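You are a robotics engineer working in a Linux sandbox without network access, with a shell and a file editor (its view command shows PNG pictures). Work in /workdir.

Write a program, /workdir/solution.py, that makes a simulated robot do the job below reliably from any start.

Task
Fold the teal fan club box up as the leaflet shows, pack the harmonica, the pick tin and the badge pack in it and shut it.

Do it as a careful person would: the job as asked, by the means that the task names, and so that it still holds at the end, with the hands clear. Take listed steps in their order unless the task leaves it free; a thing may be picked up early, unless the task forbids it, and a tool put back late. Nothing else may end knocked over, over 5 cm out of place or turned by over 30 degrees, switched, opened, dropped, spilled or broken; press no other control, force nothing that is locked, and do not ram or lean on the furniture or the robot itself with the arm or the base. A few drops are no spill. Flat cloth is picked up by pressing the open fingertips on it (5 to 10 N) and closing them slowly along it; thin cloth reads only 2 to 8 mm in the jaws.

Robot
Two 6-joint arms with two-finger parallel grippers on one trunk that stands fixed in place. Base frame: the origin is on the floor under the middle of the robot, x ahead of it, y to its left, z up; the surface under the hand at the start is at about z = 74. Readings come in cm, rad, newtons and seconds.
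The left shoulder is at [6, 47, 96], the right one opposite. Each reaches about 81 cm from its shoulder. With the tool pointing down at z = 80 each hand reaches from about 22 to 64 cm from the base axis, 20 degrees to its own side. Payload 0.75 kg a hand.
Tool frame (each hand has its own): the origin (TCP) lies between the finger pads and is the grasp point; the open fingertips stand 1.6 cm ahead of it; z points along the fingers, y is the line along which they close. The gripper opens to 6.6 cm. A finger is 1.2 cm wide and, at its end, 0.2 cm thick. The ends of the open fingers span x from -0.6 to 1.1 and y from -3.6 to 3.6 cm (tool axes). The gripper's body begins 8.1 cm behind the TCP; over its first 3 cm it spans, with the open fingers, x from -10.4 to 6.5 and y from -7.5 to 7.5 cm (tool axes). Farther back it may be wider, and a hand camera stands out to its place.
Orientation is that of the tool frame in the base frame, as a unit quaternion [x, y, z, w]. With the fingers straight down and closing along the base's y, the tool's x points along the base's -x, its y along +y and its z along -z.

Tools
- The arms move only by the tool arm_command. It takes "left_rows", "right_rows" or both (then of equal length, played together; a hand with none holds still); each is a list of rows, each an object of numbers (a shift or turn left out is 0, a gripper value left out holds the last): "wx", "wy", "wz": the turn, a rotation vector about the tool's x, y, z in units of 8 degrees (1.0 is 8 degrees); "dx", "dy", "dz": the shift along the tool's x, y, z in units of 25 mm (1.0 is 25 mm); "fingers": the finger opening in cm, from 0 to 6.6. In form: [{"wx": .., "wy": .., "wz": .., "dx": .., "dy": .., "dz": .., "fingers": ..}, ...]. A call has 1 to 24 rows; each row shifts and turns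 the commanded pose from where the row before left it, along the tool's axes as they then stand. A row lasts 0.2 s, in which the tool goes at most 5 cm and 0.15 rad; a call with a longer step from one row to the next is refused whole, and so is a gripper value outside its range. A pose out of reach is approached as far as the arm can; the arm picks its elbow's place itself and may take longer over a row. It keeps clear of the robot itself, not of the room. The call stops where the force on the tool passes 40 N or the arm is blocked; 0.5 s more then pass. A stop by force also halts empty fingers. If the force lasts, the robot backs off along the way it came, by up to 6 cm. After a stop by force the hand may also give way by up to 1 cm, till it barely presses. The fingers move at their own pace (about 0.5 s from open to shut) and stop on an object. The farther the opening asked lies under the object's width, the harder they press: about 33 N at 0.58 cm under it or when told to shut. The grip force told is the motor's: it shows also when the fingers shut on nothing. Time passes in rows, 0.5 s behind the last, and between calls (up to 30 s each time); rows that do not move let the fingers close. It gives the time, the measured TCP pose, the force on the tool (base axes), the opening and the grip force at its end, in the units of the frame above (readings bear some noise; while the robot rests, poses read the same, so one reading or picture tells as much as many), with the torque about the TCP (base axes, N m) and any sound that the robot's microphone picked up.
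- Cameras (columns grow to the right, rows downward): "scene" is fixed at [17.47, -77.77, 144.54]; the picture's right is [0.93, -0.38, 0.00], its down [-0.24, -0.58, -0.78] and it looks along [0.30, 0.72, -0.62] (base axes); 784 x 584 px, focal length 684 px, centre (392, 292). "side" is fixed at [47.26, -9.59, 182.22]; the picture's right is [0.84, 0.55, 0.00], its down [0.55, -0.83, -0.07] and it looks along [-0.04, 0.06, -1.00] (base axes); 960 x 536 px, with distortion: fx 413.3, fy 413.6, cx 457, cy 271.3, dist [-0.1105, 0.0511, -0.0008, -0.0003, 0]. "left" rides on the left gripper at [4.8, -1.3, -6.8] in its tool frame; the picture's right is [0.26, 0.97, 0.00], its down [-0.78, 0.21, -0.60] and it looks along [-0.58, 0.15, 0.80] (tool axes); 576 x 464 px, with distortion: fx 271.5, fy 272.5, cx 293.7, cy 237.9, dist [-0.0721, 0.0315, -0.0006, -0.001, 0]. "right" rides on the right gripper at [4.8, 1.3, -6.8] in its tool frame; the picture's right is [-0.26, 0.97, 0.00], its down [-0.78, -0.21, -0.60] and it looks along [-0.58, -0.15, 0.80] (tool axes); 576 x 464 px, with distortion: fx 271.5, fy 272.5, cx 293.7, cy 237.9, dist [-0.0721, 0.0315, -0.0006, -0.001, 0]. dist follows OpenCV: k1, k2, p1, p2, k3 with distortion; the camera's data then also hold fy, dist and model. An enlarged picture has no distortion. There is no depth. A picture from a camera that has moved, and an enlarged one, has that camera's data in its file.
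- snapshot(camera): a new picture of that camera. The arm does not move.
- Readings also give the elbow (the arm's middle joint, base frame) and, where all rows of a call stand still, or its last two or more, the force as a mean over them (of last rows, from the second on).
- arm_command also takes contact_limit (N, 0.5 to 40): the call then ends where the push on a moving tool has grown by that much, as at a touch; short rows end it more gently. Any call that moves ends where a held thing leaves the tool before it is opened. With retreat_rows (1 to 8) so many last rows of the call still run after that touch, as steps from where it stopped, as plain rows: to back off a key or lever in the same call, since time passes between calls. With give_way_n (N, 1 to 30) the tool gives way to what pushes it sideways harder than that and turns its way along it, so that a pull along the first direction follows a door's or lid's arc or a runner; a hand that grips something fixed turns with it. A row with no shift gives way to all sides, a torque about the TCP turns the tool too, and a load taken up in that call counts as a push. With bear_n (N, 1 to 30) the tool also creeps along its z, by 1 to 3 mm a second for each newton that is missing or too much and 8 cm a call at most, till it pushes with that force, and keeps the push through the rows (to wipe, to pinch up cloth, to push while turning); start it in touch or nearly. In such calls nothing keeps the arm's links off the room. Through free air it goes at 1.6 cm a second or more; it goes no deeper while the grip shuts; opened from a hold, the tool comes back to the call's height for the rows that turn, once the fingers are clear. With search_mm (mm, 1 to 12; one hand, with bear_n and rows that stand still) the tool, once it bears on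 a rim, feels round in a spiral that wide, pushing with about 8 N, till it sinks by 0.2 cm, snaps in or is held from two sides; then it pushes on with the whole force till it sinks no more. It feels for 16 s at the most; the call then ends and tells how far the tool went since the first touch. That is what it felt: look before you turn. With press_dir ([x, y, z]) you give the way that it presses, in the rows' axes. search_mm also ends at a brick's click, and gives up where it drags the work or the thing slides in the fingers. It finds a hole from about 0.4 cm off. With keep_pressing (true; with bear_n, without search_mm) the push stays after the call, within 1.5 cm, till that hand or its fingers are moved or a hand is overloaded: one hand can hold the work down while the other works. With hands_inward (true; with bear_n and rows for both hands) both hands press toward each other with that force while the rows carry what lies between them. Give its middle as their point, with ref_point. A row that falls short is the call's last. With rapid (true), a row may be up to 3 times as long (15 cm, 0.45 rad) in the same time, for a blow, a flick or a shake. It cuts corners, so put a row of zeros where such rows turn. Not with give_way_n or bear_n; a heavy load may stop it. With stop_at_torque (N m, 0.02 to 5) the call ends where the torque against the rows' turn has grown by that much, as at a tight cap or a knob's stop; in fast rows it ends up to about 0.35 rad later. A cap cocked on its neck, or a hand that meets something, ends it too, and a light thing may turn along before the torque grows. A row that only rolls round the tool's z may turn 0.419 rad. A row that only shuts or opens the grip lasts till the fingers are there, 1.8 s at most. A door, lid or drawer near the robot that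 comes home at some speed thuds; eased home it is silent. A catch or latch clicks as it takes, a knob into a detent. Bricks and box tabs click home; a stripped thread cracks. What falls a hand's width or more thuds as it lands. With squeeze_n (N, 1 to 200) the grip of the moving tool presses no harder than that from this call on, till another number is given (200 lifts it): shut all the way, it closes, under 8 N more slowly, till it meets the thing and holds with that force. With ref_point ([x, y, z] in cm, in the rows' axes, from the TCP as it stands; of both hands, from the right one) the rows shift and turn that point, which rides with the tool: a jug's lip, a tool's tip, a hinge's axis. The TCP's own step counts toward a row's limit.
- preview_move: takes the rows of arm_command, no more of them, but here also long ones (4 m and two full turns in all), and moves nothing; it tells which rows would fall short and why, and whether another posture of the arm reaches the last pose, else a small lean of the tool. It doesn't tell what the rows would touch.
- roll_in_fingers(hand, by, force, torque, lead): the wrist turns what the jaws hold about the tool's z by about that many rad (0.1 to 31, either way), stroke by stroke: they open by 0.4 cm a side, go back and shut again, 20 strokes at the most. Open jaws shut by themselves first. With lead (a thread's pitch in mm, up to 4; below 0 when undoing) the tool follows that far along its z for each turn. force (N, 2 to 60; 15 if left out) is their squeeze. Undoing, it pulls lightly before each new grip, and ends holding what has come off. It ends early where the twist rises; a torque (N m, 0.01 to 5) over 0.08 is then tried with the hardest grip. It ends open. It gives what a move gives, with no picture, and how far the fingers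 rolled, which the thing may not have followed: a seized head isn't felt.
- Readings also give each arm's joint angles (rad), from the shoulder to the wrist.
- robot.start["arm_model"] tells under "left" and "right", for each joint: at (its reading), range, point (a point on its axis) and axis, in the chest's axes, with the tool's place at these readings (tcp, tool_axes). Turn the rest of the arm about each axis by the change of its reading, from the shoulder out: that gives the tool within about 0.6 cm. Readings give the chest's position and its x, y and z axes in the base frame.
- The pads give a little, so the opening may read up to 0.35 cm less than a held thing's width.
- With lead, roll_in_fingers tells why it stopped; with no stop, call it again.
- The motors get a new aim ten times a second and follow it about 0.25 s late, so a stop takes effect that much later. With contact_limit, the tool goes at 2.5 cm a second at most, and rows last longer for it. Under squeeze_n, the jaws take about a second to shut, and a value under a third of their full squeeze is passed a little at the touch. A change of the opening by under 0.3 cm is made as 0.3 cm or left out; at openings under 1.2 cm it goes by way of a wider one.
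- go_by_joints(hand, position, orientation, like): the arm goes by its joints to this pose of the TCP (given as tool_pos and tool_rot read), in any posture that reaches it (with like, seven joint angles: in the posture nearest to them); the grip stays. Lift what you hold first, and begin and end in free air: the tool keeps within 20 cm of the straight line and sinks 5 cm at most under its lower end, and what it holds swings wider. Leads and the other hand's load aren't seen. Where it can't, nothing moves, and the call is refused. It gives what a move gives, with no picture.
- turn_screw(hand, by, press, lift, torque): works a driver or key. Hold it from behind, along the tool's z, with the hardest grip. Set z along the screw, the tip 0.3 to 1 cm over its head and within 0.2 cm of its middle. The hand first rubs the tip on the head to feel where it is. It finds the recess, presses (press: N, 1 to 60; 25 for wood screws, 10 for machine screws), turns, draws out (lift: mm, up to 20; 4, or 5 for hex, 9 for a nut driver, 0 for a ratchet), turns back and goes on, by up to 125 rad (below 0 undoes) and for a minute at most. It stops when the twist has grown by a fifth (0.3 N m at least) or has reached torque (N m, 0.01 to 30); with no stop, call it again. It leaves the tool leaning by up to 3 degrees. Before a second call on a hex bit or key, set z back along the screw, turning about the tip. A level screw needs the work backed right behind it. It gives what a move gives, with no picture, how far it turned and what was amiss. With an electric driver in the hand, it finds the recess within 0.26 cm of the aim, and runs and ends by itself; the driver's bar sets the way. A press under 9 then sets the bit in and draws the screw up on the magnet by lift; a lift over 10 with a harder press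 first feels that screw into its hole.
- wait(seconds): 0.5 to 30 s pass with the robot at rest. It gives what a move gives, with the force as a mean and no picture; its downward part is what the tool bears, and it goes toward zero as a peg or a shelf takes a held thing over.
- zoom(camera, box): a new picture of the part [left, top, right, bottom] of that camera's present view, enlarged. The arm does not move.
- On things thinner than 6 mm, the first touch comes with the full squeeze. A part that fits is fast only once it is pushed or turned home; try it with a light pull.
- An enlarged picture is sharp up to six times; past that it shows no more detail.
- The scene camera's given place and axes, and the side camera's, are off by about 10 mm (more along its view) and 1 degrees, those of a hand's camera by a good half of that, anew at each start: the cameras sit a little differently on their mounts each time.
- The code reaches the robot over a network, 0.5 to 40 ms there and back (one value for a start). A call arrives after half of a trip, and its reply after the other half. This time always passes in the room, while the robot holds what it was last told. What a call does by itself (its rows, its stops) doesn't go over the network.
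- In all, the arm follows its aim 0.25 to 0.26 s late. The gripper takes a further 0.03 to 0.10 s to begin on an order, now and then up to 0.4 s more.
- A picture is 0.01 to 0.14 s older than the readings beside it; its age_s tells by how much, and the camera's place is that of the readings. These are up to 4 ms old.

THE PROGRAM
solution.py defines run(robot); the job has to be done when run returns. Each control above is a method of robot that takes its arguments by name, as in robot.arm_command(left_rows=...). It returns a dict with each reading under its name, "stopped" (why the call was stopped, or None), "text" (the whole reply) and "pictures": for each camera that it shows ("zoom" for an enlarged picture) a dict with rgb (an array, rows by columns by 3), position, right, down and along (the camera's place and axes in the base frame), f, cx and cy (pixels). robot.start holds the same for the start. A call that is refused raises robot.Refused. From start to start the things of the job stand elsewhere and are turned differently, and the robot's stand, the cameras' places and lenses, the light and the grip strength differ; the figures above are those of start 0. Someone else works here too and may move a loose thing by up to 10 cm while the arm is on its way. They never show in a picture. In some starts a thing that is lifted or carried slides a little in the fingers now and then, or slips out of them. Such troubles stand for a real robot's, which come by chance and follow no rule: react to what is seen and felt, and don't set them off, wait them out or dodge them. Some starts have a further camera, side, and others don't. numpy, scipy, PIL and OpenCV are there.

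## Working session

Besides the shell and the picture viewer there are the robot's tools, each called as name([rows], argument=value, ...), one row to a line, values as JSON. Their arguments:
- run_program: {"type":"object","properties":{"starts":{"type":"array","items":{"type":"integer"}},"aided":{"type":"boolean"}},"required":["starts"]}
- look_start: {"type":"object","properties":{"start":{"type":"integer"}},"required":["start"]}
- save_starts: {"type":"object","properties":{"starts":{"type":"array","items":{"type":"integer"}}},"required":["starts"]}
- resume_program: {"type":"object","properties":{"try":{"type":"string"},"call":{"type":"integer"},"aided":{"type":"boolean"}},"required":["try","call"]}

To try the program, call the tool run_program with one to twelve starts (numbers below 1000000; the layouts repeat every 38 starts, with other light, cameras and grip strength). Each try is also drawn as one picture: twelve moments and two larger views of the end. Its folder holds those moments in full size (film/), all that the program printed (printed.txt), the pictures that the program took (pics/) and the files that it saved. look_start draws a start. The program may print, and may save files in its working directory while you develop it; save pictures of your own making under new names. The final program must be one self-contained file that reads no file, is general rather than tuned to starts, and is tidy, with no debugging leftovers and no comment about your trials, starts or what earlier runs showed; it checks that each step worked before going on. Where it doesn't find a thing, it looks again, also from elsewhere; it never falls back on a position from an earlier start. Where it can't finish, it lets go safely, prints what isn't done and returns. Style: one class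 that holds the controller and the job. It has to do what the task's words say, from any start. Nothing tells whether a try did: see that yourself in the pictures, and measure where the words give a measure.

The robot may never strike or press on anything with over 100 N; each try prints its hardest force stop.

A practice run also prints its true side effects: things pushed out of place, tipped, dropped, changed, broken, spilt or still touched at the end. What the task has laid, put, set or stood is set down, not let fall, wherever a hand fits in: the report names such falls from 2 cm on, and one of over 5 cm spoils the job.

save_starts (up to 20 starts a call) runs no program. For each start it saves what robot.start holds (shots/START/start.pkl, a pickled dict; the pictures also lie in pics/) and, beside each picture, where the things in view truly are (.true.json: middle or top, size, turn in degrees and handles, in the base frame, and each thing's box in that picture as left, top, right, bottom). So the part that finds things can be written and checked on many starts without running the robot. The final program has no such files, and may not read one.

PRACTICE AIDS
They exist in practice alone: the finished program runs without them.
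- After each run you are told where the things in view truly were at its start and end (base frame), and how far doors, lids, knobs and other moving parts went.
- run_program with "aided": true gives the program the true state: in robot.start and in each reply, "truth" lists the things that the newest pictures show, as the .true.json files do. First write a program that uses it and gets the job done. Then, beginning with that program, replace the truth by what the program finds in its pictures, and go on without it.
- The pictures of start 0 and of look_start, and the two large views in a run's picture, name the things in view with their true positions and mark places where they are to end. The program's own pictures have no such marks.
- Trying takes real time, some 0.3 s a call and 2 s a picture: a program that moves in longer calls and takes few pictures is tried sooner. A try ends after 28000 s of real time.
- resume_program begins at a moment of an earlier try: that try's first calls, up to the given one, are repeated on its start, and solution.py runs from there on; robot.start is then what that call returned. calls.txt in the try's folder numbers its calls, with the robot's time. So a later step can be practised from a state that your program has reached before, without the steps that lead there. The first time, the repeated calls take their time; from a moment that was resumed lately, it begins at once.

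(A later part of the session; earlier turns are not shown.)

```bash
cd /workdir; cat src/b_core.py
```

```text
# Layout of the estimate: box (x, y, yaw), fold angles, joint and camera-mount errors of each
# arm, errors of the fixed cameras, and the jitter of the newest picture.
BOX, FOLDS = slice(0, 3), slice(3, 17)
ERRORS = {"left": slice(17, 29), "right": slice(29, 41), "scene": slice(41, 47), "side": slice(47, 53)}
JITTER = slice(53, 59)
ARM_SPREAD = [0.015, 0.015, 0.015, 0.05, 0.05, 0.05] + [0.45] * 3 + [0.01] * 3
FIXED_SPREAD = [1.2, 1.2, 2.0, 0.018, 0.018, 0.018]
JITTER_SPREAD = np.array([0.04] * 3 + [0.002] * 3)
JOINTS = [0, 1, 3, 4, 5, 6]
STIFFNESS = np.array([60, 240, 260, 70, 300, 30])  # of the joints, N m per rad
# Silhouette of a finger in the tool frame (y from its inner tip), as straight pieces.
FINGER_LINES = np.array([[(1.32, 1.34, -0.9), (0.8, 0.2, 1.67)], [(0.55, 0.01, 1.67), (-0.17, 0.0, 1.67)],
                         [(-0.17, 0.0, 1.67), (-1.11, 0.26, -0.9)]])


class BoxPacker:
    def __init__(self, robot):
        self.robot = robot
        self.reading = robot.start
        self.arms = {}
        for hand in HANDS:
            model = robot.start["arm_model"][hand]
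            self.arms[hand] = {
                "rest": np.array(model["at"])[JOINTS],
                "range": np.array(model["range"])[JOINTS],
                "points": np.array(model["point"])[JOINTS] + robot.start["chest position"],
                "axes": np.array([unit(model["axis"][k]) for k in JOINTS]),
                "tool": frame(Rotation.from_matrix(np.transpose(model["tool_axes"])).as_matrix(),
                              np.add(model["tcp"], robot.start["chest position"]))}
        self.mount = {hand: inverse(self.read_pose(hand)) @ read_picture(robot.start["pictures"][hand])["pose"]
                      for hand in HANDS}
        self.command = {hand: self.read_pose(hand) for hand in HANDS}
        self.aim = {hand: self.read_joints(hand) for hand in HANDS}
        self.slack = {hand: np.zeros(6) for hand in HANDS}
        self.learnt = {hand: np.zeros((2, 6)) for hand in HANDS}
        self.fixed_cameras = [name for name in ("scene", "side") if name in robot.start["pictures"]]
        self.holding = dict.fromkeys(HANDS)
        self.shown = 0
        self.state = np.zeros(59)
        self.state[BOX] = 40, -12, 0
        self.cover = np.diag(np.square([3, 3, 4] + [0.3] * 14 + ARM_SPREAD * 2 + FIXED_SPREAD * 2 + [1] * 6))

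    # ------------------------------------------------------------ kinematics

    def read_pose(self, hand):
        return frame(Rotation.from_quat(self.reading[hand + "_tool_rot"]).as_matrix(),
                     self.reading[hand + "_tool_pos"])

    def read_joints(self, hand):
        return np.array(self.reading[hand + "_joint angles"])[JOINTS]

    def forward(self, hand, joints):
        """Tool pose and Jacobian at these joint angles."""
        arm, chain, points, axes = self.arms[hand], np.eye(4), [], []
        for point, axis, angle in zip(arm["points"], arm["axes"], joints - arm["rest"]):
            points.append(carry(chain, point))
            axes.append(chain[:3, :3] @ axis)
            chain = chain @ about(point, turn(axis * angle))
        tool = chain @ arm["tool"]
        return tool, np.hstack([np.cross(axes, tool[:3, 3] - points), axes]).T

    def solve(self, hand, pose, seed):
        """Joint angles near seed that reach pose, or None."""
        joints = seed.copy()
        for _ in range(30):
            tool, jacobian = self.forward(hand, joints)
            miss = np.r_[pose[:3, 3] - tool[:3, 3], rotvec(pose[:3, :3] @ tool[:3, :3].T)]
            if abs(miss[:3]).max() < 0.002 and abs(miss[3:]).max() < 1e-4:
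                return joints
            step = np.linalg.lstsq(jacobian, miss, rcond=None)[0]
            joints += step * min(1, 0.4 / abs(step).max())
            joints[2] = max(joints[2], 0.2)
        return None

    def joint_errors(self, hand):
        return self.state[ERRORS[hand]][:6]

    def tool(self, hand):
        """Where the tool truly is."""
        joints = self.read_joints(hand)
        return (self.forward(hand, joints + self.joint_errors(hand))[0] @ inverse(self.forward(hand, joints)[0])
                @ self.read_pose(hand))

    def posture(self, hand, pose):
        """True joint angles for pose with the elbow up and the wrist unflipped, or None if out of range."""
        arm = self.arms[hand]
        wrist = carry(pose, [0, 0, -20]) - arm["points"][1]
        home = arm["points"][4] - arm["points"][1]
        swing = np.radians(wrap(np.degrees(np.arctan2(wrist[1], wrist[0]) - np.arctan2(home[1], home[0]))))
        seed = np.array([arm["rest"][0] + swing * arm["axes"][0, 2], 0.6, 1.2, 0, 1.3, 0])
        start = self.forward(hand, seed)[0]
        seed[5] += np.radians(wrap(lean_and_spin(pose[:3, :3])[1] - lean_and_spin(start[:3, :3])[1])) \
            * np.sign(arm["axes"][5, 2])
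        joints = self.solve(hand, pose, seed)
        if joints is None:
            return None
        joints[5] = np.radians(wrap(np.degrees(joints[5])))
        return joints if self.in_range(hand, joints, 0.12) and joints[2] > 0.4 else None

    def in_range(self, hand, joints, margin):
        low, high = self.arms[hand]["range"].T
        return ((joints - self.joint_errors(hand) > low + margin) & (joints - self.joint_errors(hand) < high - margin)).all()

    # ------------------------------------------------------------ motion

    def play(self, rows, **options):
        """Send rows ({hand: list}) in calls of at most 24."""
        count = max(map(len, rows.values()))
        for first in range(0, count, 24):
            part = {hand + "_rows": (some + [{"dx": 0}] * (count - len(some)))[first:first + 24]
                    for hand, some in rows.items()}
            self.reading = self.robot.arm_command(**part, **options)
            if self.reading["stopped"] or "out of reach" in self.reading["text"]:
                for hand in rows:
                    self.aim[hand], self.slack[hand] = self.read_joints(hand), np.zeros(6)
                    self.command[hand] = self.forward(hand, self.aim[hand] + self.softness(hand, self.aim[hand]).mean(0))[0]
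                return False
        return True

    def rows_to(self, hand, joints):
        """Rows that take the commanded pose to these read joint angles."""
        goal, rows = self.forward(hand, joints)[0], []
        whole = inverse(self.command[hand]) @ goal
        count = int(max(np.linalg.norm(whole[:3, 3]) / 4.9, np.linalg.norm(rotvec(whole[:3, :3])) / 0.148)) + 1
        for left in range(count, 0, -1):
            rest = inverse(self.command[hand]) @ goal
            shift, spin = rest[:3, 3] / left, rotvec(rest[:3, :3]) / left
            rows.append(dict(zip(("dx", "dy", "dz", "wx", "wy", "wz"), map(float, np.r_[shift / 2.5, np.degrees(spin) / 8]))))
            self.command[hand] = self.command[hand] @ twist(np.r_[shift, spin])
        return rows

    def trace(self, hand, poses, pace):
        """True joint angles, one set a row, along straight lines through poses."""
        joints = self.aim[hand] + self.joint_errors(hand)
        last, track = self.forward(hand, joints)[0], []
        for pose in poses:
            (lean_a, spin_a), (lean_b, spin_b) = lean_and_spin(last[:3, :3]), lean_and_spin(pose[:3, :3])
            spin = wrap(spin_b - spin_a)
            limit = self.arms[hand]["range"][5, 1]
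            end = self.posture(hand, pose)
            if end is not None and abs(end[5] - joints[5] - np.radians(spin) * np.sign(self.arms[hand]["axes"][5, 2])) > limit:
                spin -= 360 * np.sign(spin)
            swing = np.radians(np.hypot(np.linalg.norm(lean_b - lean_a), spin))
            count = int(max(np.linalg.norm(pose[:3, 3] - last[:3, 3]) / pace, swing / min(0.13, 0.08 * pace))) + 1
            for share in np.arange(1, count + 1) / count:
                step = frame(attitude(lean_a + share * (lean_b - lean_a), spin_a + share * spin),
                             last[:3, 3] + share * (pose[:3, 3] - last[:3, 3]))
                joints = self.solve(hand, step, joints)
                if joints is None or not self.in_range(hand, joints, 0.03):
                    raise Hitch(f"the {hand} hand cannot reach {np.round(step[:3, 3], 1)}")
                track.append(joints)
            last = pose
        return track

    def softness(self, hand, joints):
        """The lead that each joint needs over its aim while it turns down, and while it turns up."""
        wrist = carry(self.forward(hand, joints)[0], [0, 0, -14]) - self.arms[hand]["points"][1]
        load = np.hypot(*wrist[:2]) / 50
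        sag = np.radians([0, -1.0 * load, -0.45, 0, -0.05, 0])
        drag = np.radians([0.16, 0.35 + 0.45 * load, 0.36, 0.12, 0.18, 0.15])
        return np.array([sag - drag, sag + drag]) + self.learnt[hand]

    def rows_at(self, hand, joints, force=np.zeros(3)):
        """Rows to these read joint angles, led for friction and for a force (N, base axes) to be exerted."""
        self.aim[hand] = joints
        low, high = self.softness(hand, joints)
        lead = (low + high + self.slack[hand] * (high - low)) / 2
        lead += self.forward(hand, joints)[1][:3].T @ force / 100 / STIFFNESS
        return self.rows_to(hand, joints + lead)

    def rows_for(self, hand, poses, pace=3.0, fingers=None, force=np.zeros(3)):
        """Rows through true poses."""
        rows = []
        for joints in self.trace(hand, poses, pace):
            joints = joints - self.joint_errors(hand)
            self.slack[hand] = np.clip(self.slack[hand] + (joints - self.aim[hand]) / np.radians(0.12), -1, 1)
            rows += self.rows_at(hand, joints, force)
        if fingers is not None:
            rows[0]["fingers"] = float(fingers)
        return rows

    def move(self, hand, poses, pace=3.0, fingers=None, rest=0, press=0, push=(0, 0), may_stop=False, **options):
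        """Go through poses, bearing down with press newtons and along u, v with push."""
        rows = self.rows_for(hand, poses, pace, fingers, self.box()[:3, :3] @ [*push, -press])
        if not self.play({hand: rows + [{"dx": 0}] * rest}, **options) and not may_stop:
            raise Hitch(f"the {hand} hand was stopped")

    def lag(self, hand):
        """From the TCP to its aim, in base axes."""
        return self.forward(hand, self.aim[hand])[0][:3, 3] - self.read_pose(hand)[:3, 3]

    def settle(self, hand, tolerance=0.1):
        """In free air, work off what friction has left between the tool and its aim."""
        for _ in range(4):
            if np.linalg.norm(self.lag(hand)) < tolerance:
                break
            miss = self.aim[hand] - self.read_joints(hand)
            self.learnt[hand] += 0.8 * miss * [self.slack[hand] == -1, self.slack[hand] == 1]
            self.slack[hand] = np.where(abs(miss) > 0.001, np.sign(miss), self.slack[hand])
            self.play({hand: self.rows_at(hand, self.aim[hand]) + [{"dx": 0}]})

    def synchronise(self, hand):
        """In free air, make the robot's commanded pose a known one."""
        self.aim[hand], self.slack[hand] = self.read_joints(hand), np.zeros(6)
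        self.learnt[hand] = np.zeros((2, 6))
        pose = self.forward(hand, self.aim[hand] + self.softness(hand, self.aim[hand]).mean(0))[0]
        self.reading = self.robot.go_by_joints(hand=hand, position=pose[:3, 3].tolist(),
                                               orientation=Rotation.from_matrix(pose[:3, :3]).as_quat().tolist())
        self.command[hand] = pose

    def grip(self, hand, opening, rows=3, **options):
        self.play({hand: [{"fingers": float(opening)}] * rows}, **options)

    def width(self, hand):
        return self.reading[hand + "_grip_width"]

    def squeeze(self, hand):
        return self.reading[hand + "_grasp_force"]

    # ------------------------------------------------------------ the estimate

    def box(self, state=None):
        x, y, yaw = (self.state if state is None else state)[BOX]
        return frame(rot(Z, yaw), (x, y, TABLE + HALF))

    def fold(self, name):
        return self.state[3 + CREASES.index(name)]

    def frames(self, state=None):
        state = self.state if state is None else state
        return panel_frames(self.box(state), state[FOLDS])

    def forget(self, index, spread, value=None):
        """Widen one entry of the estimate, after something may have moved it."""
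        self.cover[index, index] += spread ** 2
        if value is not None:
            self.state[index] = value

    def expect(self, name, angle, spread):
        k = 3 + CREASES.index(name)
        self.cover[k], self.cover[:, k] = 0, 0
        self.forget(k, spread, angle)

    def doubt(self, name):
        k = 3 + CREASES.index(name)
        return np.sqrt(self.cover[k, k])

    def loosen_box(self, shift, yaw):
        for index, spread in enumerate((shift, shift, yaw)):
            self.forget(index, spread)

    def camera(self, picture, state=None):
        """Where the camera of this picture truly was."""
        state = self.state if state is None else state
        name, pose = picture["camera"], picture["pose"]
        errors = state[ERRORS[name]]
        if name in HANDS:
            joints = picture["joints"]
            pose = self.forward(name, joints + errors[:6])[0] @ inverse(self.forward(name, joints)[0]) @ pose
        return pose @ twist(errors[-6:])

    def label(self, name, data):
        picture = dict(read_picture(data), camera=name)
        if name in HANDS:
            picture["joints"] = self.read_joints(name)
        return picture

    def snap(self, name):
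        return self.label(name, self.robot.snapshot(camera=name)["pictures"][name])

    def slopes(self, picture, state, points, normals, panels):
        """Derivatives, by the state, of where points on the panels fall along the pixel normals."""
        pose = self.camera(picture, state) @ twist(state[JITTER])
        here = project(picture, pose, points)
        pull = np.column_stack([((project(picture, pose, points + 1e-3 * axis) - here) * normals).sum(1) / 1e-3
                                for axis in np.eye(3)])
        moment = np.cross(points, pull)
        slopes, frames = np.zeros((len(points), len(state))), self.frames(state)
        slopes[:, :2] = pull[:, :2]
        slopes[:, 2] = np.radians(np.cross(points - frames[0, :3, 3], pull)[:, 2])
        for k, name in enumerate(CREASES):
            point, axis = carry(frames[k + 1], PANELS[name][1]), frames[k + 1, :3, :3] @ PANELS[name][2]
            slopes[:, 3 + k] = np.radians(np.cross(points - point, pull) @ axis) * CARRIES[k, panels]
        for k in np.r_[ERRORS[picture["camera"]], JITTER]:
            nudged = state.copy()
            nudged[k] += 1e-5
            change = (self.camera(picture, nudged) @ twist(nudged[JITTER]) @ inverse(pose) - np.eye(4)) / 1e-5
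            slopes[:, k] = -pull @ change[:3, 3] - moment @ change[(2, 0, 1), (1, 2, 0)]
        return slopes

    def fit(self, picture, prior, cover, state, wanted):
        """Refine state on the wanted edges.  Gives the state and its covariance."""
        trust = np.linalg.inv(cover)
        for shrink in (1, 0.7, 0.45, 0.3, 0.18, 0.1, 0, 0):
            index, local, pixels, normals = visible_edges(
                picture, self.camera(picture, state) @ twist(state[JITTER]), self.frames(state), wanted)
            if len(index) < 12:
                return prior, cover
            panels = EDGE_PANEL[index]

            def placed(guess):
                own = self.frames(guess)[panels]
                return np.einsum("nij,nj->ni", own[:, :3, :3], local) + own[:, :3, 3]

            slopes = self.slopes(picture, state, placed(state), normals, panels)
            width = np.sqrt(np.einsum("ni,ij,nj->n", slopes, cover, slopes))
            reach = np.maximum(3.0, shrink * np.minimum(50, 2.2 * width))
            found, offset = match_outline(picture, pixels, normals, reach)
            found &= abs(offset - slopes @ (prior - state)) < 3.5 * width + 2
            if found.sum() < 12:
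                return prior, cover
            goal = pixels + offset[:, None] * normals
            for sharpness in (3, 5, 8):
                scale = np.maximum(0.7, reach / sharpness)
                pose = self.camera(picture, state) @ twist(state[JITTER])
                miss = ((project(picture, pose, placed(state)) - goal) * normals).sum(1)
                weight = found / (1 + (miss / scale) ** 2) / (2 * scale) ** 2
                total = trust + slopes.T @ (slopes * weight[:, None])
                state = state - np.linalg.solve(total, slopes.T @ (weight * miss) + trust @ (state - prior))
        return state, np.linalg.inv(total)

    def search_folds(self, picture, pose, state, group, spreads, wanted):
        """The angles of a group of creases that the picture bears out best, and their votes."""
        entries, step = np.add(group, 3), 1.0 + len(group)
        ranges = [np.arange(max(0, middle - 3 * spread), min(180, middle + 3 * spread), step)
                  for middle, spread in zip(state[entries], spreads)]
        best, guess = (None, -np.inf), state.copy()
        for angles in itertools.product(*ranges):
            guess[entries] = angles
            votes = edge_votes(picture, *visible_edges(picture, pose, self.frames(guess), wanted)[2:])
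            votes -= 0.5 * (((guess - state)[entries] / spreads) ** 2).sum()
            if votes > best[1]:
                best = angles, votes
        return best

    def track(self, picture):
        """Fit the estimate to the card's edges in a picture.  False, and no change, if the picture belies it."""
        prior, cover = self.state.copy(), self.cover.copy()
        prior[JITTER], cover[JITTER], cover[:, JITTER] = 0, 0, 0
        cover[JITTER, JITTER] = np.diag(JITTER_SPREAD ** 2)
        spread = np.sqrt(np.diag(cover)[FOLDS])
        doubtful = spread > 5

        def known():
            return ~CARRIES[doubtful].any(0)[EDGE_PANEL]

        state, new_cover = self.fit(picture, prior, cover, prior, known())
        pose = self.camera(picture, state) @ twist(state[JITTER])
        found_one = False
        for k, name in enumerate(CREASES):
            if not doubtful[k] or CARRIES[:k, k + 1][doubtful[:k]].any():
                continue
            group = [k] + [n for n in range(k + 1, len(CREASES)) if doubtful[n] and CREASES[n] == SEARCHED_WITH.get(name)]
            doubtful[group] = False
            angles, votes = self.search_folds(picture, pose, state, group, spread[group], known() & CARRIES[k][EDGE_PANEL])
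            doubtful[group] = votes < 4 * len(group) ** 2
            if not doubtful[k]:
                state, found_one, entries = state.copy(), True, np.add(group, 3)
                state[entries] = prior[entries] = angles
                cover[entries], cover[:, entries] = 0, 0
                cover[entries, entries] = 3 ** 2
        if found_one:
            state, new_cover = self.fit(picture, prior, cover, state, known())
        pose = self.camera(picture, state) @ twist(state[JITTER])
        self.shown, belied = agreement(picture, *visible_edges(picture, pose, self.frames(state), known())[2:])
        if belied > 8 + 0.5 * self.shown:
            return False
        self.state, self.cover = state, new_cover
        return True

    def sight_fingers(self, picture):
        """Correct the hand camera's mount from where the open fingers show in its picture."""
        hand = picture["camera"]
        shares = np.linspace(0.15, 0.85, 6)[:, None, None]
        way = np.tile(FINGER_LINES[:, 1] - FINGER_LINES[:, 0], (6, 1))
        points = (FINGER_LINES[:, 0] + shares * way[:3]).reshape(-1, 3) + [0, self.reading[hand + "_grip_width"] / 2, 0]
        points, way = np.vstack([points, points * (1, -1, 1)]), np.vstack([way, way * (1, -1, 1)])
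        columns = np.r_[ERRORS[hand]][6:]
        prior, trust = self.state.copy(), np.linalg.inv(self.cover)

        def pixels_of(places, errors):
            return project(picture, self.mount[hand] @ twist(errors), places)

        state = prior.copy()
        for reach in (12, 8, 5, 3, 3):
            pixels = pixels_of(points, state[columns])
            normals = (pixels_of(points + 0.01 * way, state[columns]) - pixels)[:, ::-1] * (-1, 1)
            normals *= (np.sign(points[:, 1]) / np.linalg.norm(normals, axis=1))[:, None]
            steps = np.arange(-reach - 6, reach + 6.01, 0.5)
            green = colours_at(picture, pixels[:, None] + steps[None, :, None] * normals[:, None])[..., 1]
            offset, score = best_peak(np.gradient(gaussian_filter1d(green, 1.0, axis=1), axis=1),
                                      np.roll(green, -4, 1) > 1.5 * np.roll(green, 4, 1), steps, reach)
            if (score > 1).mean() < 0.7:
                return False
            slopes = np.zeros((len(points), len(state)))
            slopes[:, columns] = np.column_stack([((pixels_of(points, state[columns] + 1e-5 * nudge) - pixels)
                                                   * normals).sum(1) / 1e-5 for nudge in np.eye(6)])
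            weight = (score > 1) / (1 + (2 * offset / reach) ** 2) / 2.5 ** 2
            total = trust + slopes.T @ (slopes * weight[:, None])
            state = state + np.linalg.solve(total, slopes.T @ (weight * offset) - trust @ (state - prior))
        self.state, self.cover = state, np.linalg.inv(total)
        return True

    def place(self, point, lean=(0, 0), spin=0, part=(0.25, 0, TIP)):
        """The TCP pose that brings a part of the tool to a point; point, lean and spin are in the box frame."""
        return self.box() @ frame(attitude(lean, spin), point) @ frame(origin=np.negative(part))

    def locate_box(self, pictures, yaws):
        """Find the box, folded as estimated, anywhere on the table."""
        corners = [carry(pose, np.column_stack([PANELS[name][3], np.zeros(len(PANELS[name][3]))]))
                   for name, pose in zip(NAMES, panel_frames(np.eye(4), self.state[FOLDS]))]
        maps = [(teal_evidence(from_above(picture, self.camera(picture), TABLE)),
                 self.box()[:3, 3] - self.camera(picture)[:3, 3]) for picture in pictures]
        scores = np.array([sum(silhouette_score(evidence, corners, view, yaw) for evidence, view in maps) for yaw in yaws])
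        best, row, column = np.unravel_index(scores.argmax(), scores.shape)
        self.cover[BOX], self.cover[:, BOX] = 0, 0
        self.state[BOX] = *MAP_XY[row, column], yaws[best]
        self.loosen_box(2.5, 4)
```

```bash
cd /workdir; cat src/c_job.py
```

```text
    # ------------------------------------------------------------ looking

    def look(self, camera):
        """Correct the estimate by a new picture, also where the box has been shifted a little."""
        picture = self.snap(camera)
        for shift in (0, 1.2, 2.5):
            self.loosen_box(shift, 2.5 * shift)
            if self.track(picture):
                return
        raise Hitch("the box is not as expected")

    def tip(self, hand, side=0):
        """Box-frame place of the fingertip on that side of the tool, or of the point between both."""
        return carry(inverse(self.box()) @ self.tool(hand), (0.25, side * self.width(hand) / 2, TIP))

    def park(self, hand):
        sign = 1 if hand == "left" else -1
        high = self.tool(hand)
        high[2, 3] = max(high[2, 3], TABLE + 16)
        self.move(hand, [high, frame(attitude((0, 0), -20 * sign), (30, 30 * sign, 100))])

    def hop(self, hand, pose, fingers=None, height=9):
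        """Go to a pose by way of a height (of the fingertips) that is clear of the box."""
        way = [self.tool(hand), pose.copy()]
        if np.linalg.norm(way[0][:2, 3] - pose[:2, 3]) < 1 and abs(rotvec(way[0][:3, :3] @ pose[:3, :3].T)).max() < 0.1:
            way = []
        for point in way:
            point[2, 3] = max(point[2, 3], TABLE + height + TIP)
        self.move(hand, way + [pose], fingers=fingers, rest=1)

    def inspect(self, hand, spot, spin, lean=(0, 0), height=11):
        self.hop(hand, self.place((*spot, height), lean, spin))
        return self.look(hand)

    def survey(self):
        """Find the blank, and learn each arm's errors by seeing it from several postures."""
        pictures = [self.label(name, self.robot.start["pictures"][name]) for name in self.fixed_cameras + list(HANDS)]
        self.locate_box(pictures, np.arange(-84, 85, 3))
        for picture in pictures:
            self.track(picture)
        for hand in HANDS:
            self.synchronise(hand)
        self.park("left")
        self.study("right", [(-6, -6, 88, (0, 0), 0), (-6, 4, 86, (15, 15), -60), (-4, -12, 84, (25, -10), 40),
                             (-8, -2, 84, (-10, 20), 110), (-4, -14, 88, (0, 0), 170), (-8, 6, 83, (0, 30), 60)])

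    def study(self, hand, views):
        x, y = self.state[:2]
        for ahead, aside, z, lean, spin in views:
            self.move(hand, [frame(attitude(lean, spin), (np.clip(x + ahead, 30, 42), y + aside, z))], fingers=OPEN, rest=2)
            self.look(hand)
        self.sight_fingers(self.snap(hand))

    # ------------------------------------------------------------ holding and sliding the box

    def bear_on(self, hand, pose, press):
        """Come down onto the card with the tool at pose, and bear on it."""
        self.move(hand, [frame(origin=0.6 * Z) @ pose], pace=1.5, rest=1)
        self.settle(hand, 0.15)
        self.move(hand, [pose], pace=0.5, rest=1, press=press)

    def lift_off(self, hand, height=8):
        pose = self.tool(hand)
        self.move(hand, [frame(origin=0.6 * Z) @ pose], pace=0.5)
        self.move(hand, [frame(origin=height * Z) @ pose])

    def slide_box(self, x, y, yaw=0, spot=(0, -3), lean=(0, 6), spin=90):
        """Press the open right fingertips on the floor and slide the box to a place."""
        goal = np.array([x, y, yaw])
        for attempt in range(8):
            self.hop("right", self.place((*spot, 7), lean, spin), OPEN)
            self.look("right")
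            start = self.state[BOX].copy()
            if (abs(goal - start) < np.multiply((0.9, 0.9, 2.5), 1 + attempt / 6)).all():
                return
            hold = self.place((*spot, 0.25), lean, spin)
            self.bear_on("right", hold, 8)
            grasp, hold = inverse(self.box()) @ self.tool("right"), inverse(self.box()) @ hold
            shares = np.linspace(0, 1, 9)[1:, None] ** (1, 0.6 if y < start[1] else 1.6, 1)
            way = (goal - start)[:2] @ self.box()[:2, :2]
            self.move("right", [self.box(start + share * (goal - start)) @ hold for share in shares], 1.0,
                      press=12, push=6 * way / max(1, np.linalg.norm(way)), rest=1, may_stop=True)
            moved = self.tool("right") @ inverse(grasp)
            self.state[BOX] = *moved[:2, 3], np.degrees(np.arctan2(moved[1, 0], moved[0, 0]))
            self.loosen_box(0.8, 3)
            self.lift_off("right", 4)
        raise Trouble("the box could not be slid into reach")

    # ------------------------------------------------------------ folding with one hand

    def astride(self, spot, out, spin, roll, width):
        """The pose with the inner fingertip on a spot; a positive roll lifts the finger that lies towards out."""
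        inner = -np.sign(polar(spin + 90) @ out)
        part = (0.25, inner * (width / 2 + 0.25 * (roll > 0)), TIP)
        return self.place((*(spot - 0.25 * (roll > 0) * out), 0.17), roll * out, spin, part)

    def land_astride(self, spot, out, spin, tilt, opening):
        self.hop("right", frame(origin=4 * Z) @ self.astride(spot, out, spin, tilt, opening), opening)
        self.look("right")
        self.bear_on("right", self.astride(spot, out, spin, tilt, opening), 10)

    def pinch_and_roll(self, out, spin, span, angle, most, limit):
        """Shut the jaws on a panel's edge, roll about the inner fingertip and let go.  Gives the angle reached."""
        inner = -np.sign(polar(spin + 90) @ out)
        opening, squeeze = (span - 0.5) * (angle < 4), 6 if angle < 25 else 12
        self.grip("right", opening, 7, squeeze_n=squeeze)
        self.note("closed")
        spot, width = self.tip("right", inner)[:2], self.width("right")
        if self.squeeze("right") < 2 or width < 0.12:
            return None
        angle = 82 if width < 1 else max(angle + 6, np.degrees(np.arccos(min(1, width / span))))
        roll = np.clip(limit - angle, 5, most)
        self.move("right", [self.astride(spot, out, spin, 0, width)], 0.8, press=18, push=-4 * out, may_stop=True)
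        self.grip("right", opening, 2, squeeze_n=squeeze + 3)
        self.move("right", [self.astride(spot, out, spin, roll, width)], 0.8, press=18, push=-4 * out, may_stop=True)
        self.note("rolled")
        if self.squeeze("right") < 2 or self.width("right") < 0.12:
            angle = None
        spot, width = self.tip("right", inner)[:2] + 0.25 * out, self.width("right")
        wide = min(OPEN, max(width + 1, span * polar(springback((angle or 0) + roll))[0] + 1.5))
        self.move("right", [self.astride(spot, out, spin, roll / 2, width)], 1.2, press=10, may_stop=True)
        self.move("right", [self.astride(spot, out, spin, max(0, roll / 2 - 4), wide), self.astride(spot, out, spin, 0, wide)],
                  1.2, wide, press=9, may_stop=True)
        self.note("rest")
        return angle and angle + roll

    def ratchet(self, name, crease, out, spin, span, goal, inset=1.1):
        """With the right hand alone, work a panel up off the table till it rests at goal degrees or more."""
        for tilt in (-2.2, -2.8, -1.7, -2.2, -3.4, -2.2, -1.2, -2.8, -2.2, -4):
            angle = self.fold(name)
            self.land_astride(crease - inset * out, out, spin, tilt * (angle < 4), min(OPEN, span + inset + 0.5))
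            for most in (24, 48, 48, 48, 48)[int(angle >= 4):]:
                reached = self.pinch_and_roll(out, spin, span, angle, most, goal / 0.6 + 30)
                angle = springback(reached) if reached else angle
                if not reached or angle >= goal:
                    break
            self.grip("right", OPEN)
            self.loosen_box(1.2, 3)
            self.expect(name, angle, 14)
            self.lift_off("right")
            self.synchronise("right")
            self.inspect("right", crease - 4 * out, spin)
            self.note("lifted")
            if self.doubt(name) < 4 and self.fold(name) > goal - 3:
                return
        raise Trouble(f"the {name} panel could not be raised")

    def raise_side(self, name):
        out = np.array([SIGN[name], 0.0])
        self.ratchet(name, 8.15 * out, out, 90, 5.0, 60)

    # ------------------------------------------------------------ folding with both hands

    def hold_down(self, hand, spot, lean, spin, opening=0, press=16):
        """Pin the box to the table with the fingertips."""
        self.hop(hand, self.place((*spot, 6), lean, spin), opening)
        self.look(hand)
        self.bear_on(hand, self.place((*spot, 0.25), lean, spin), press)

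    def panel(self, name, angles):
        """A panel's frame within the box frame, with some fold angles changed."""
        state = self.state.copy()
        for crease, angle in angles.items():
            state[3 + CREASES.index(crease)] = angle
        return inverse(self.box()) @ self.frames(state)[NAMES.index(name)]

    def touching(self, panel, point, depth, lean, spin, finger=0, opening=0):
        """The pose in which the last depth cm of a finger (0: both, shut) touch a panel's outer face, the tip over point."""
        normal = attitude(lean, spin).T @ panel[:3, 2]
        corners = np.array([(a * (0.5 + 0.37 * t), b, -t) for t in (0, depth) for a in (-1, 1)
                            for b in (np.multiply((0.1 * t, 0.2 + 0.44 * t), finger) if finger else
                                      np.multiply((-1, 1), 0.2 + 0.44 * t))])
        return self.place(carry(panel, (*point, -HALF - (corners @ normal).max())), lean, spin,
                          (0.25, finger * opening / 2, TIP))

    def measure(self, hand, names, views):
        """Look from one view (spot, spin, lean) after another till these folds have been seen."""
        for spot, spin, lean in views:
            self.hop(hand, self.place((*spot, 11), lean, spin), OPEN)
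            self.look(hand)
            if max(map(self.doubt, names)) < 4:
                return True
        return False

    def set_side(self, name):
        """Bend a side over as far as its ears allow and hold it there, so that it springs back to upright."""
        sign = SIGN[name]

        def at(angle):
            lean = (-np.interp(angle, (70, 130), (8, 0)) * (name == "far"), 10)
            return self.touching(self.panel(name, {name: angle}), (sign * 12, -2), 1.2, lean, -90)

        for last in (141, 147, 153):
            first = self.fold(name) - 16
            self.hop("right", frame(origin=7 * Z) @ at(first))
            self.look("right")
            self.grip("right", 0, 1)
            self.move("right", [at(first)], 1.5)
            self.move("right", [at(angle) for angle in np.linspace(first, last, 12)], 1.2, press=6, push=(-5 * sign, 0), may_stop=True)
            self.reading = self.robot.wait(seconds=8)
            self.note("pushed")
            self.move("right", [at(angle) for angle in np.linspace(last - 10, 70, 8)], 1.5)
            self.lift_off("right", 6)
            self.loosen_box(0.3, 1.5)
            self.expect(name, 80, 8)
            for end in ("front", "back"):
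                self.expect(f"{name} {end} ear", -2, 4.5)
            seen = self.measure("right", [name], [((sign * 3, -3), -90, (0, 12)), ((0, -6), -90, (10 * sign, 12))])
            self.note("side")
            self.est()
            if seen and self.fold(name) > 80:
                return
        raise Trouble(f"the {name} side does not stay upright")

    def fold_ear(self, side, end):
        """Push an ear round with one fingertip, low down so that its side stays upright."""
        name, sign, way, opening = f"{side} {end} ear", SIGN[side], SIGN[end], 3.4
        if end == "back":
            hand, tries, rest = "right", (135, 143, 150), 60
            views = [((sign * 5, -5), -90, (0, 12)), ((sign * 2, -3), -90, (10 * sign, 12))]
        else:
            hand, tries, rest = "left", (125, 132, 138), 52
            views = [((sign * 5, 13), 20, (15, -28)), ((sign * 3, 15), 90, (15, -28))]

        def at(angle):
            stretch = np.interp(angle, (35, 85), (0, 1)) * (name == "far front ear")
            return self.touching(self.panel(name, {name: angle}), (sign * (9.25 + stretch), way * 12.7), 2.5,
                                 (15 * stretch, -34 * way), -90 * way + sign * way * max(0, angle - 100), sign * way, opening)

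        for last in tries:
            first = self.fold(name)
            aside = 1.8 * self.box()[:3, :3] @ (polar(first) * (sign, way) @ [X, Y])
            self.hop(hand, frame(origin=8 * Z + aside) @ at(first), opening)
            self.look(hand)
            self.move(hand, [frame(origin=5 * Z + aside) @ at(first)], 1.5, rest=1)
            self.settle(hand, 0.2)
            self.move(hand, [frame(origin=aside) @ at(first)], 1.5, rest=1)
            self.note("down", hand)
            self.move(hand, [at(angle) for angle in np.linspace(first, 40, 4)], 1.0, rest=1)
            self.note("third", hand)
            self.move(hand, [at(angle) for angle in np.linspace(40, 80, 4)[1:]], 1.0, rest=1)
            self.note("half", hand)
            self.move(hand, [at(angle) for angle in np.linspace(80, last, 6)[1:]], 1.0, rest=1)
            self.note("pushed", hand)
            self.move(hand, [at(angle) for angle in np.linspace(last, 45, 5)[1:]], 1.5)
            self.lift_off(hand, 7)
            self.loosen_box(0.3, 1.5)
            self.expect(name, 45, 22)
            self.expect(side, self.fold(side), 3)
            seen = self.measure(hand, [name], views)
            self.note("ear", hand)
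            self.est()
            if seen and self.fold(name) > rest:
                return
        raise Trouble(f"the {name} does not stay folded in")

    def jaw(self, v, w, lean, opening, side):
        """The left hand's pose, jaws across the front wall, with the inner (side -1) or outer fingertip at v, w."""
        return self.place((0, v, w), (0, -lean), 0, (0.25, side * opening / 2, TIP))

    def raise_front(self):
        """Take the inner wall by its faces and swing the front wall up with it."""
        def on_arc(front):
            return (8.66, 0) + 5.66 * polar(front) + 2.8 * polar(54)

        self.hold_down("right", (0, -3), (0, 25), -90, OPEN, 20)
        self.hop("left", self.jaw(*on_arc(0) + 8 * polar(54), 36, 0, 0), OPEN)
        self.look("left")
        self.est()
        self.move("left", [self.jaw(*on_arc(0), 36, 0, 0)], 1.2, 5.4, 1)
        self.note("astride", "left")
        self.grip("left", 0, 6, squeeze_n=14)
        self.note("pinched", "left")
        self.move("left", [self.jaw(*on_arc(front), 36, 0, 0) for front in range(10, 61, 10)], 0.8, rest=1)
        self.note("lifted", "left")
        arc = [self.jaw(*(8.66, 0) + 4.0 * polar(angle), 36, OPEN, 1) for angle in range(15, 106, 10)]
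        self.grip("left", 3, 1)
        self.move("left", [self.jaw(v, w, 36, OPEN, 1) for v, w in ((17.5, 4), (17, 1.4), (14.5, 0.8))], 1.2, OPEN)
        self.note("under", "left")
        self.move("left", arc, 1.0, rest=1)
        self.note("up", "left")
        self.move("left", arc[:1:-1] + [self.jaw(*(8.66, 0) + 16 * polar(42), 36, OPEN, 1)], 1.5)
        self.note("off", "left")
        self.lift_off("right", 4)
        self.expect("front", 45, 12)
        self.expect("inner", 32, 10)
        self.expect("top", 2, 2)
        for side in ("near", "far"):
            self.expect(side, self.fold(side), 3)
            self.expect(side + " front ear", 65, 4)
        self.measure("left", ["front", "inner"], [((-3, 19), 0, (15, -25)), ((3, 19), 90, (10, -25))])
        self.est()

    def lock_front(self):
        self.hold_down("right", (0, -5), (0, 25), -90, OPEN, 18)
        self.hop("left", self.jaw(20, 7, 42, 5.3, 1), 5.3)
        self.look("left")
        self.est()
        for v, w in ((19.5, 4.2), (14, 3.9), (12.5, 3.7), (11, 3.4), (8.95, 3.2)):
            self.move("left", [self.jaw(v, w, 42, 5.3, 1)], 1.0, rest=1)
            self.note(f"A {v} {w}", "left")
        for w, lean, opening in ((3.2, 28, 4.7), (3.2, 14, 4.3), (3.2, 0, 3.9), (2.6, 0, 3.0), (2.0, 0, 2.0), (1.7, 0, 1.3), (1.5, 0, 0.6)):
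            self.move("left", [self.jaw(8.9, w, lean, max(opening, 1), 1)], 0.6, opening, rest=1, squeeze_n=20)
            self.note(f"B {w} {lean} {opening}", "left")
            if self.lag("left")[2] < -1.6:
                raise Trouble("jam")
        self.move("left", [self.jaw(8.9, 1.0, 0, 1, 1)], 0.6, rest=2, press=10)
        self.note("pressed", "left")
        self.grip("left", 3)
        self.note("opened", "left")
        self.lift_off("left")
        self.note("off", "left")
```

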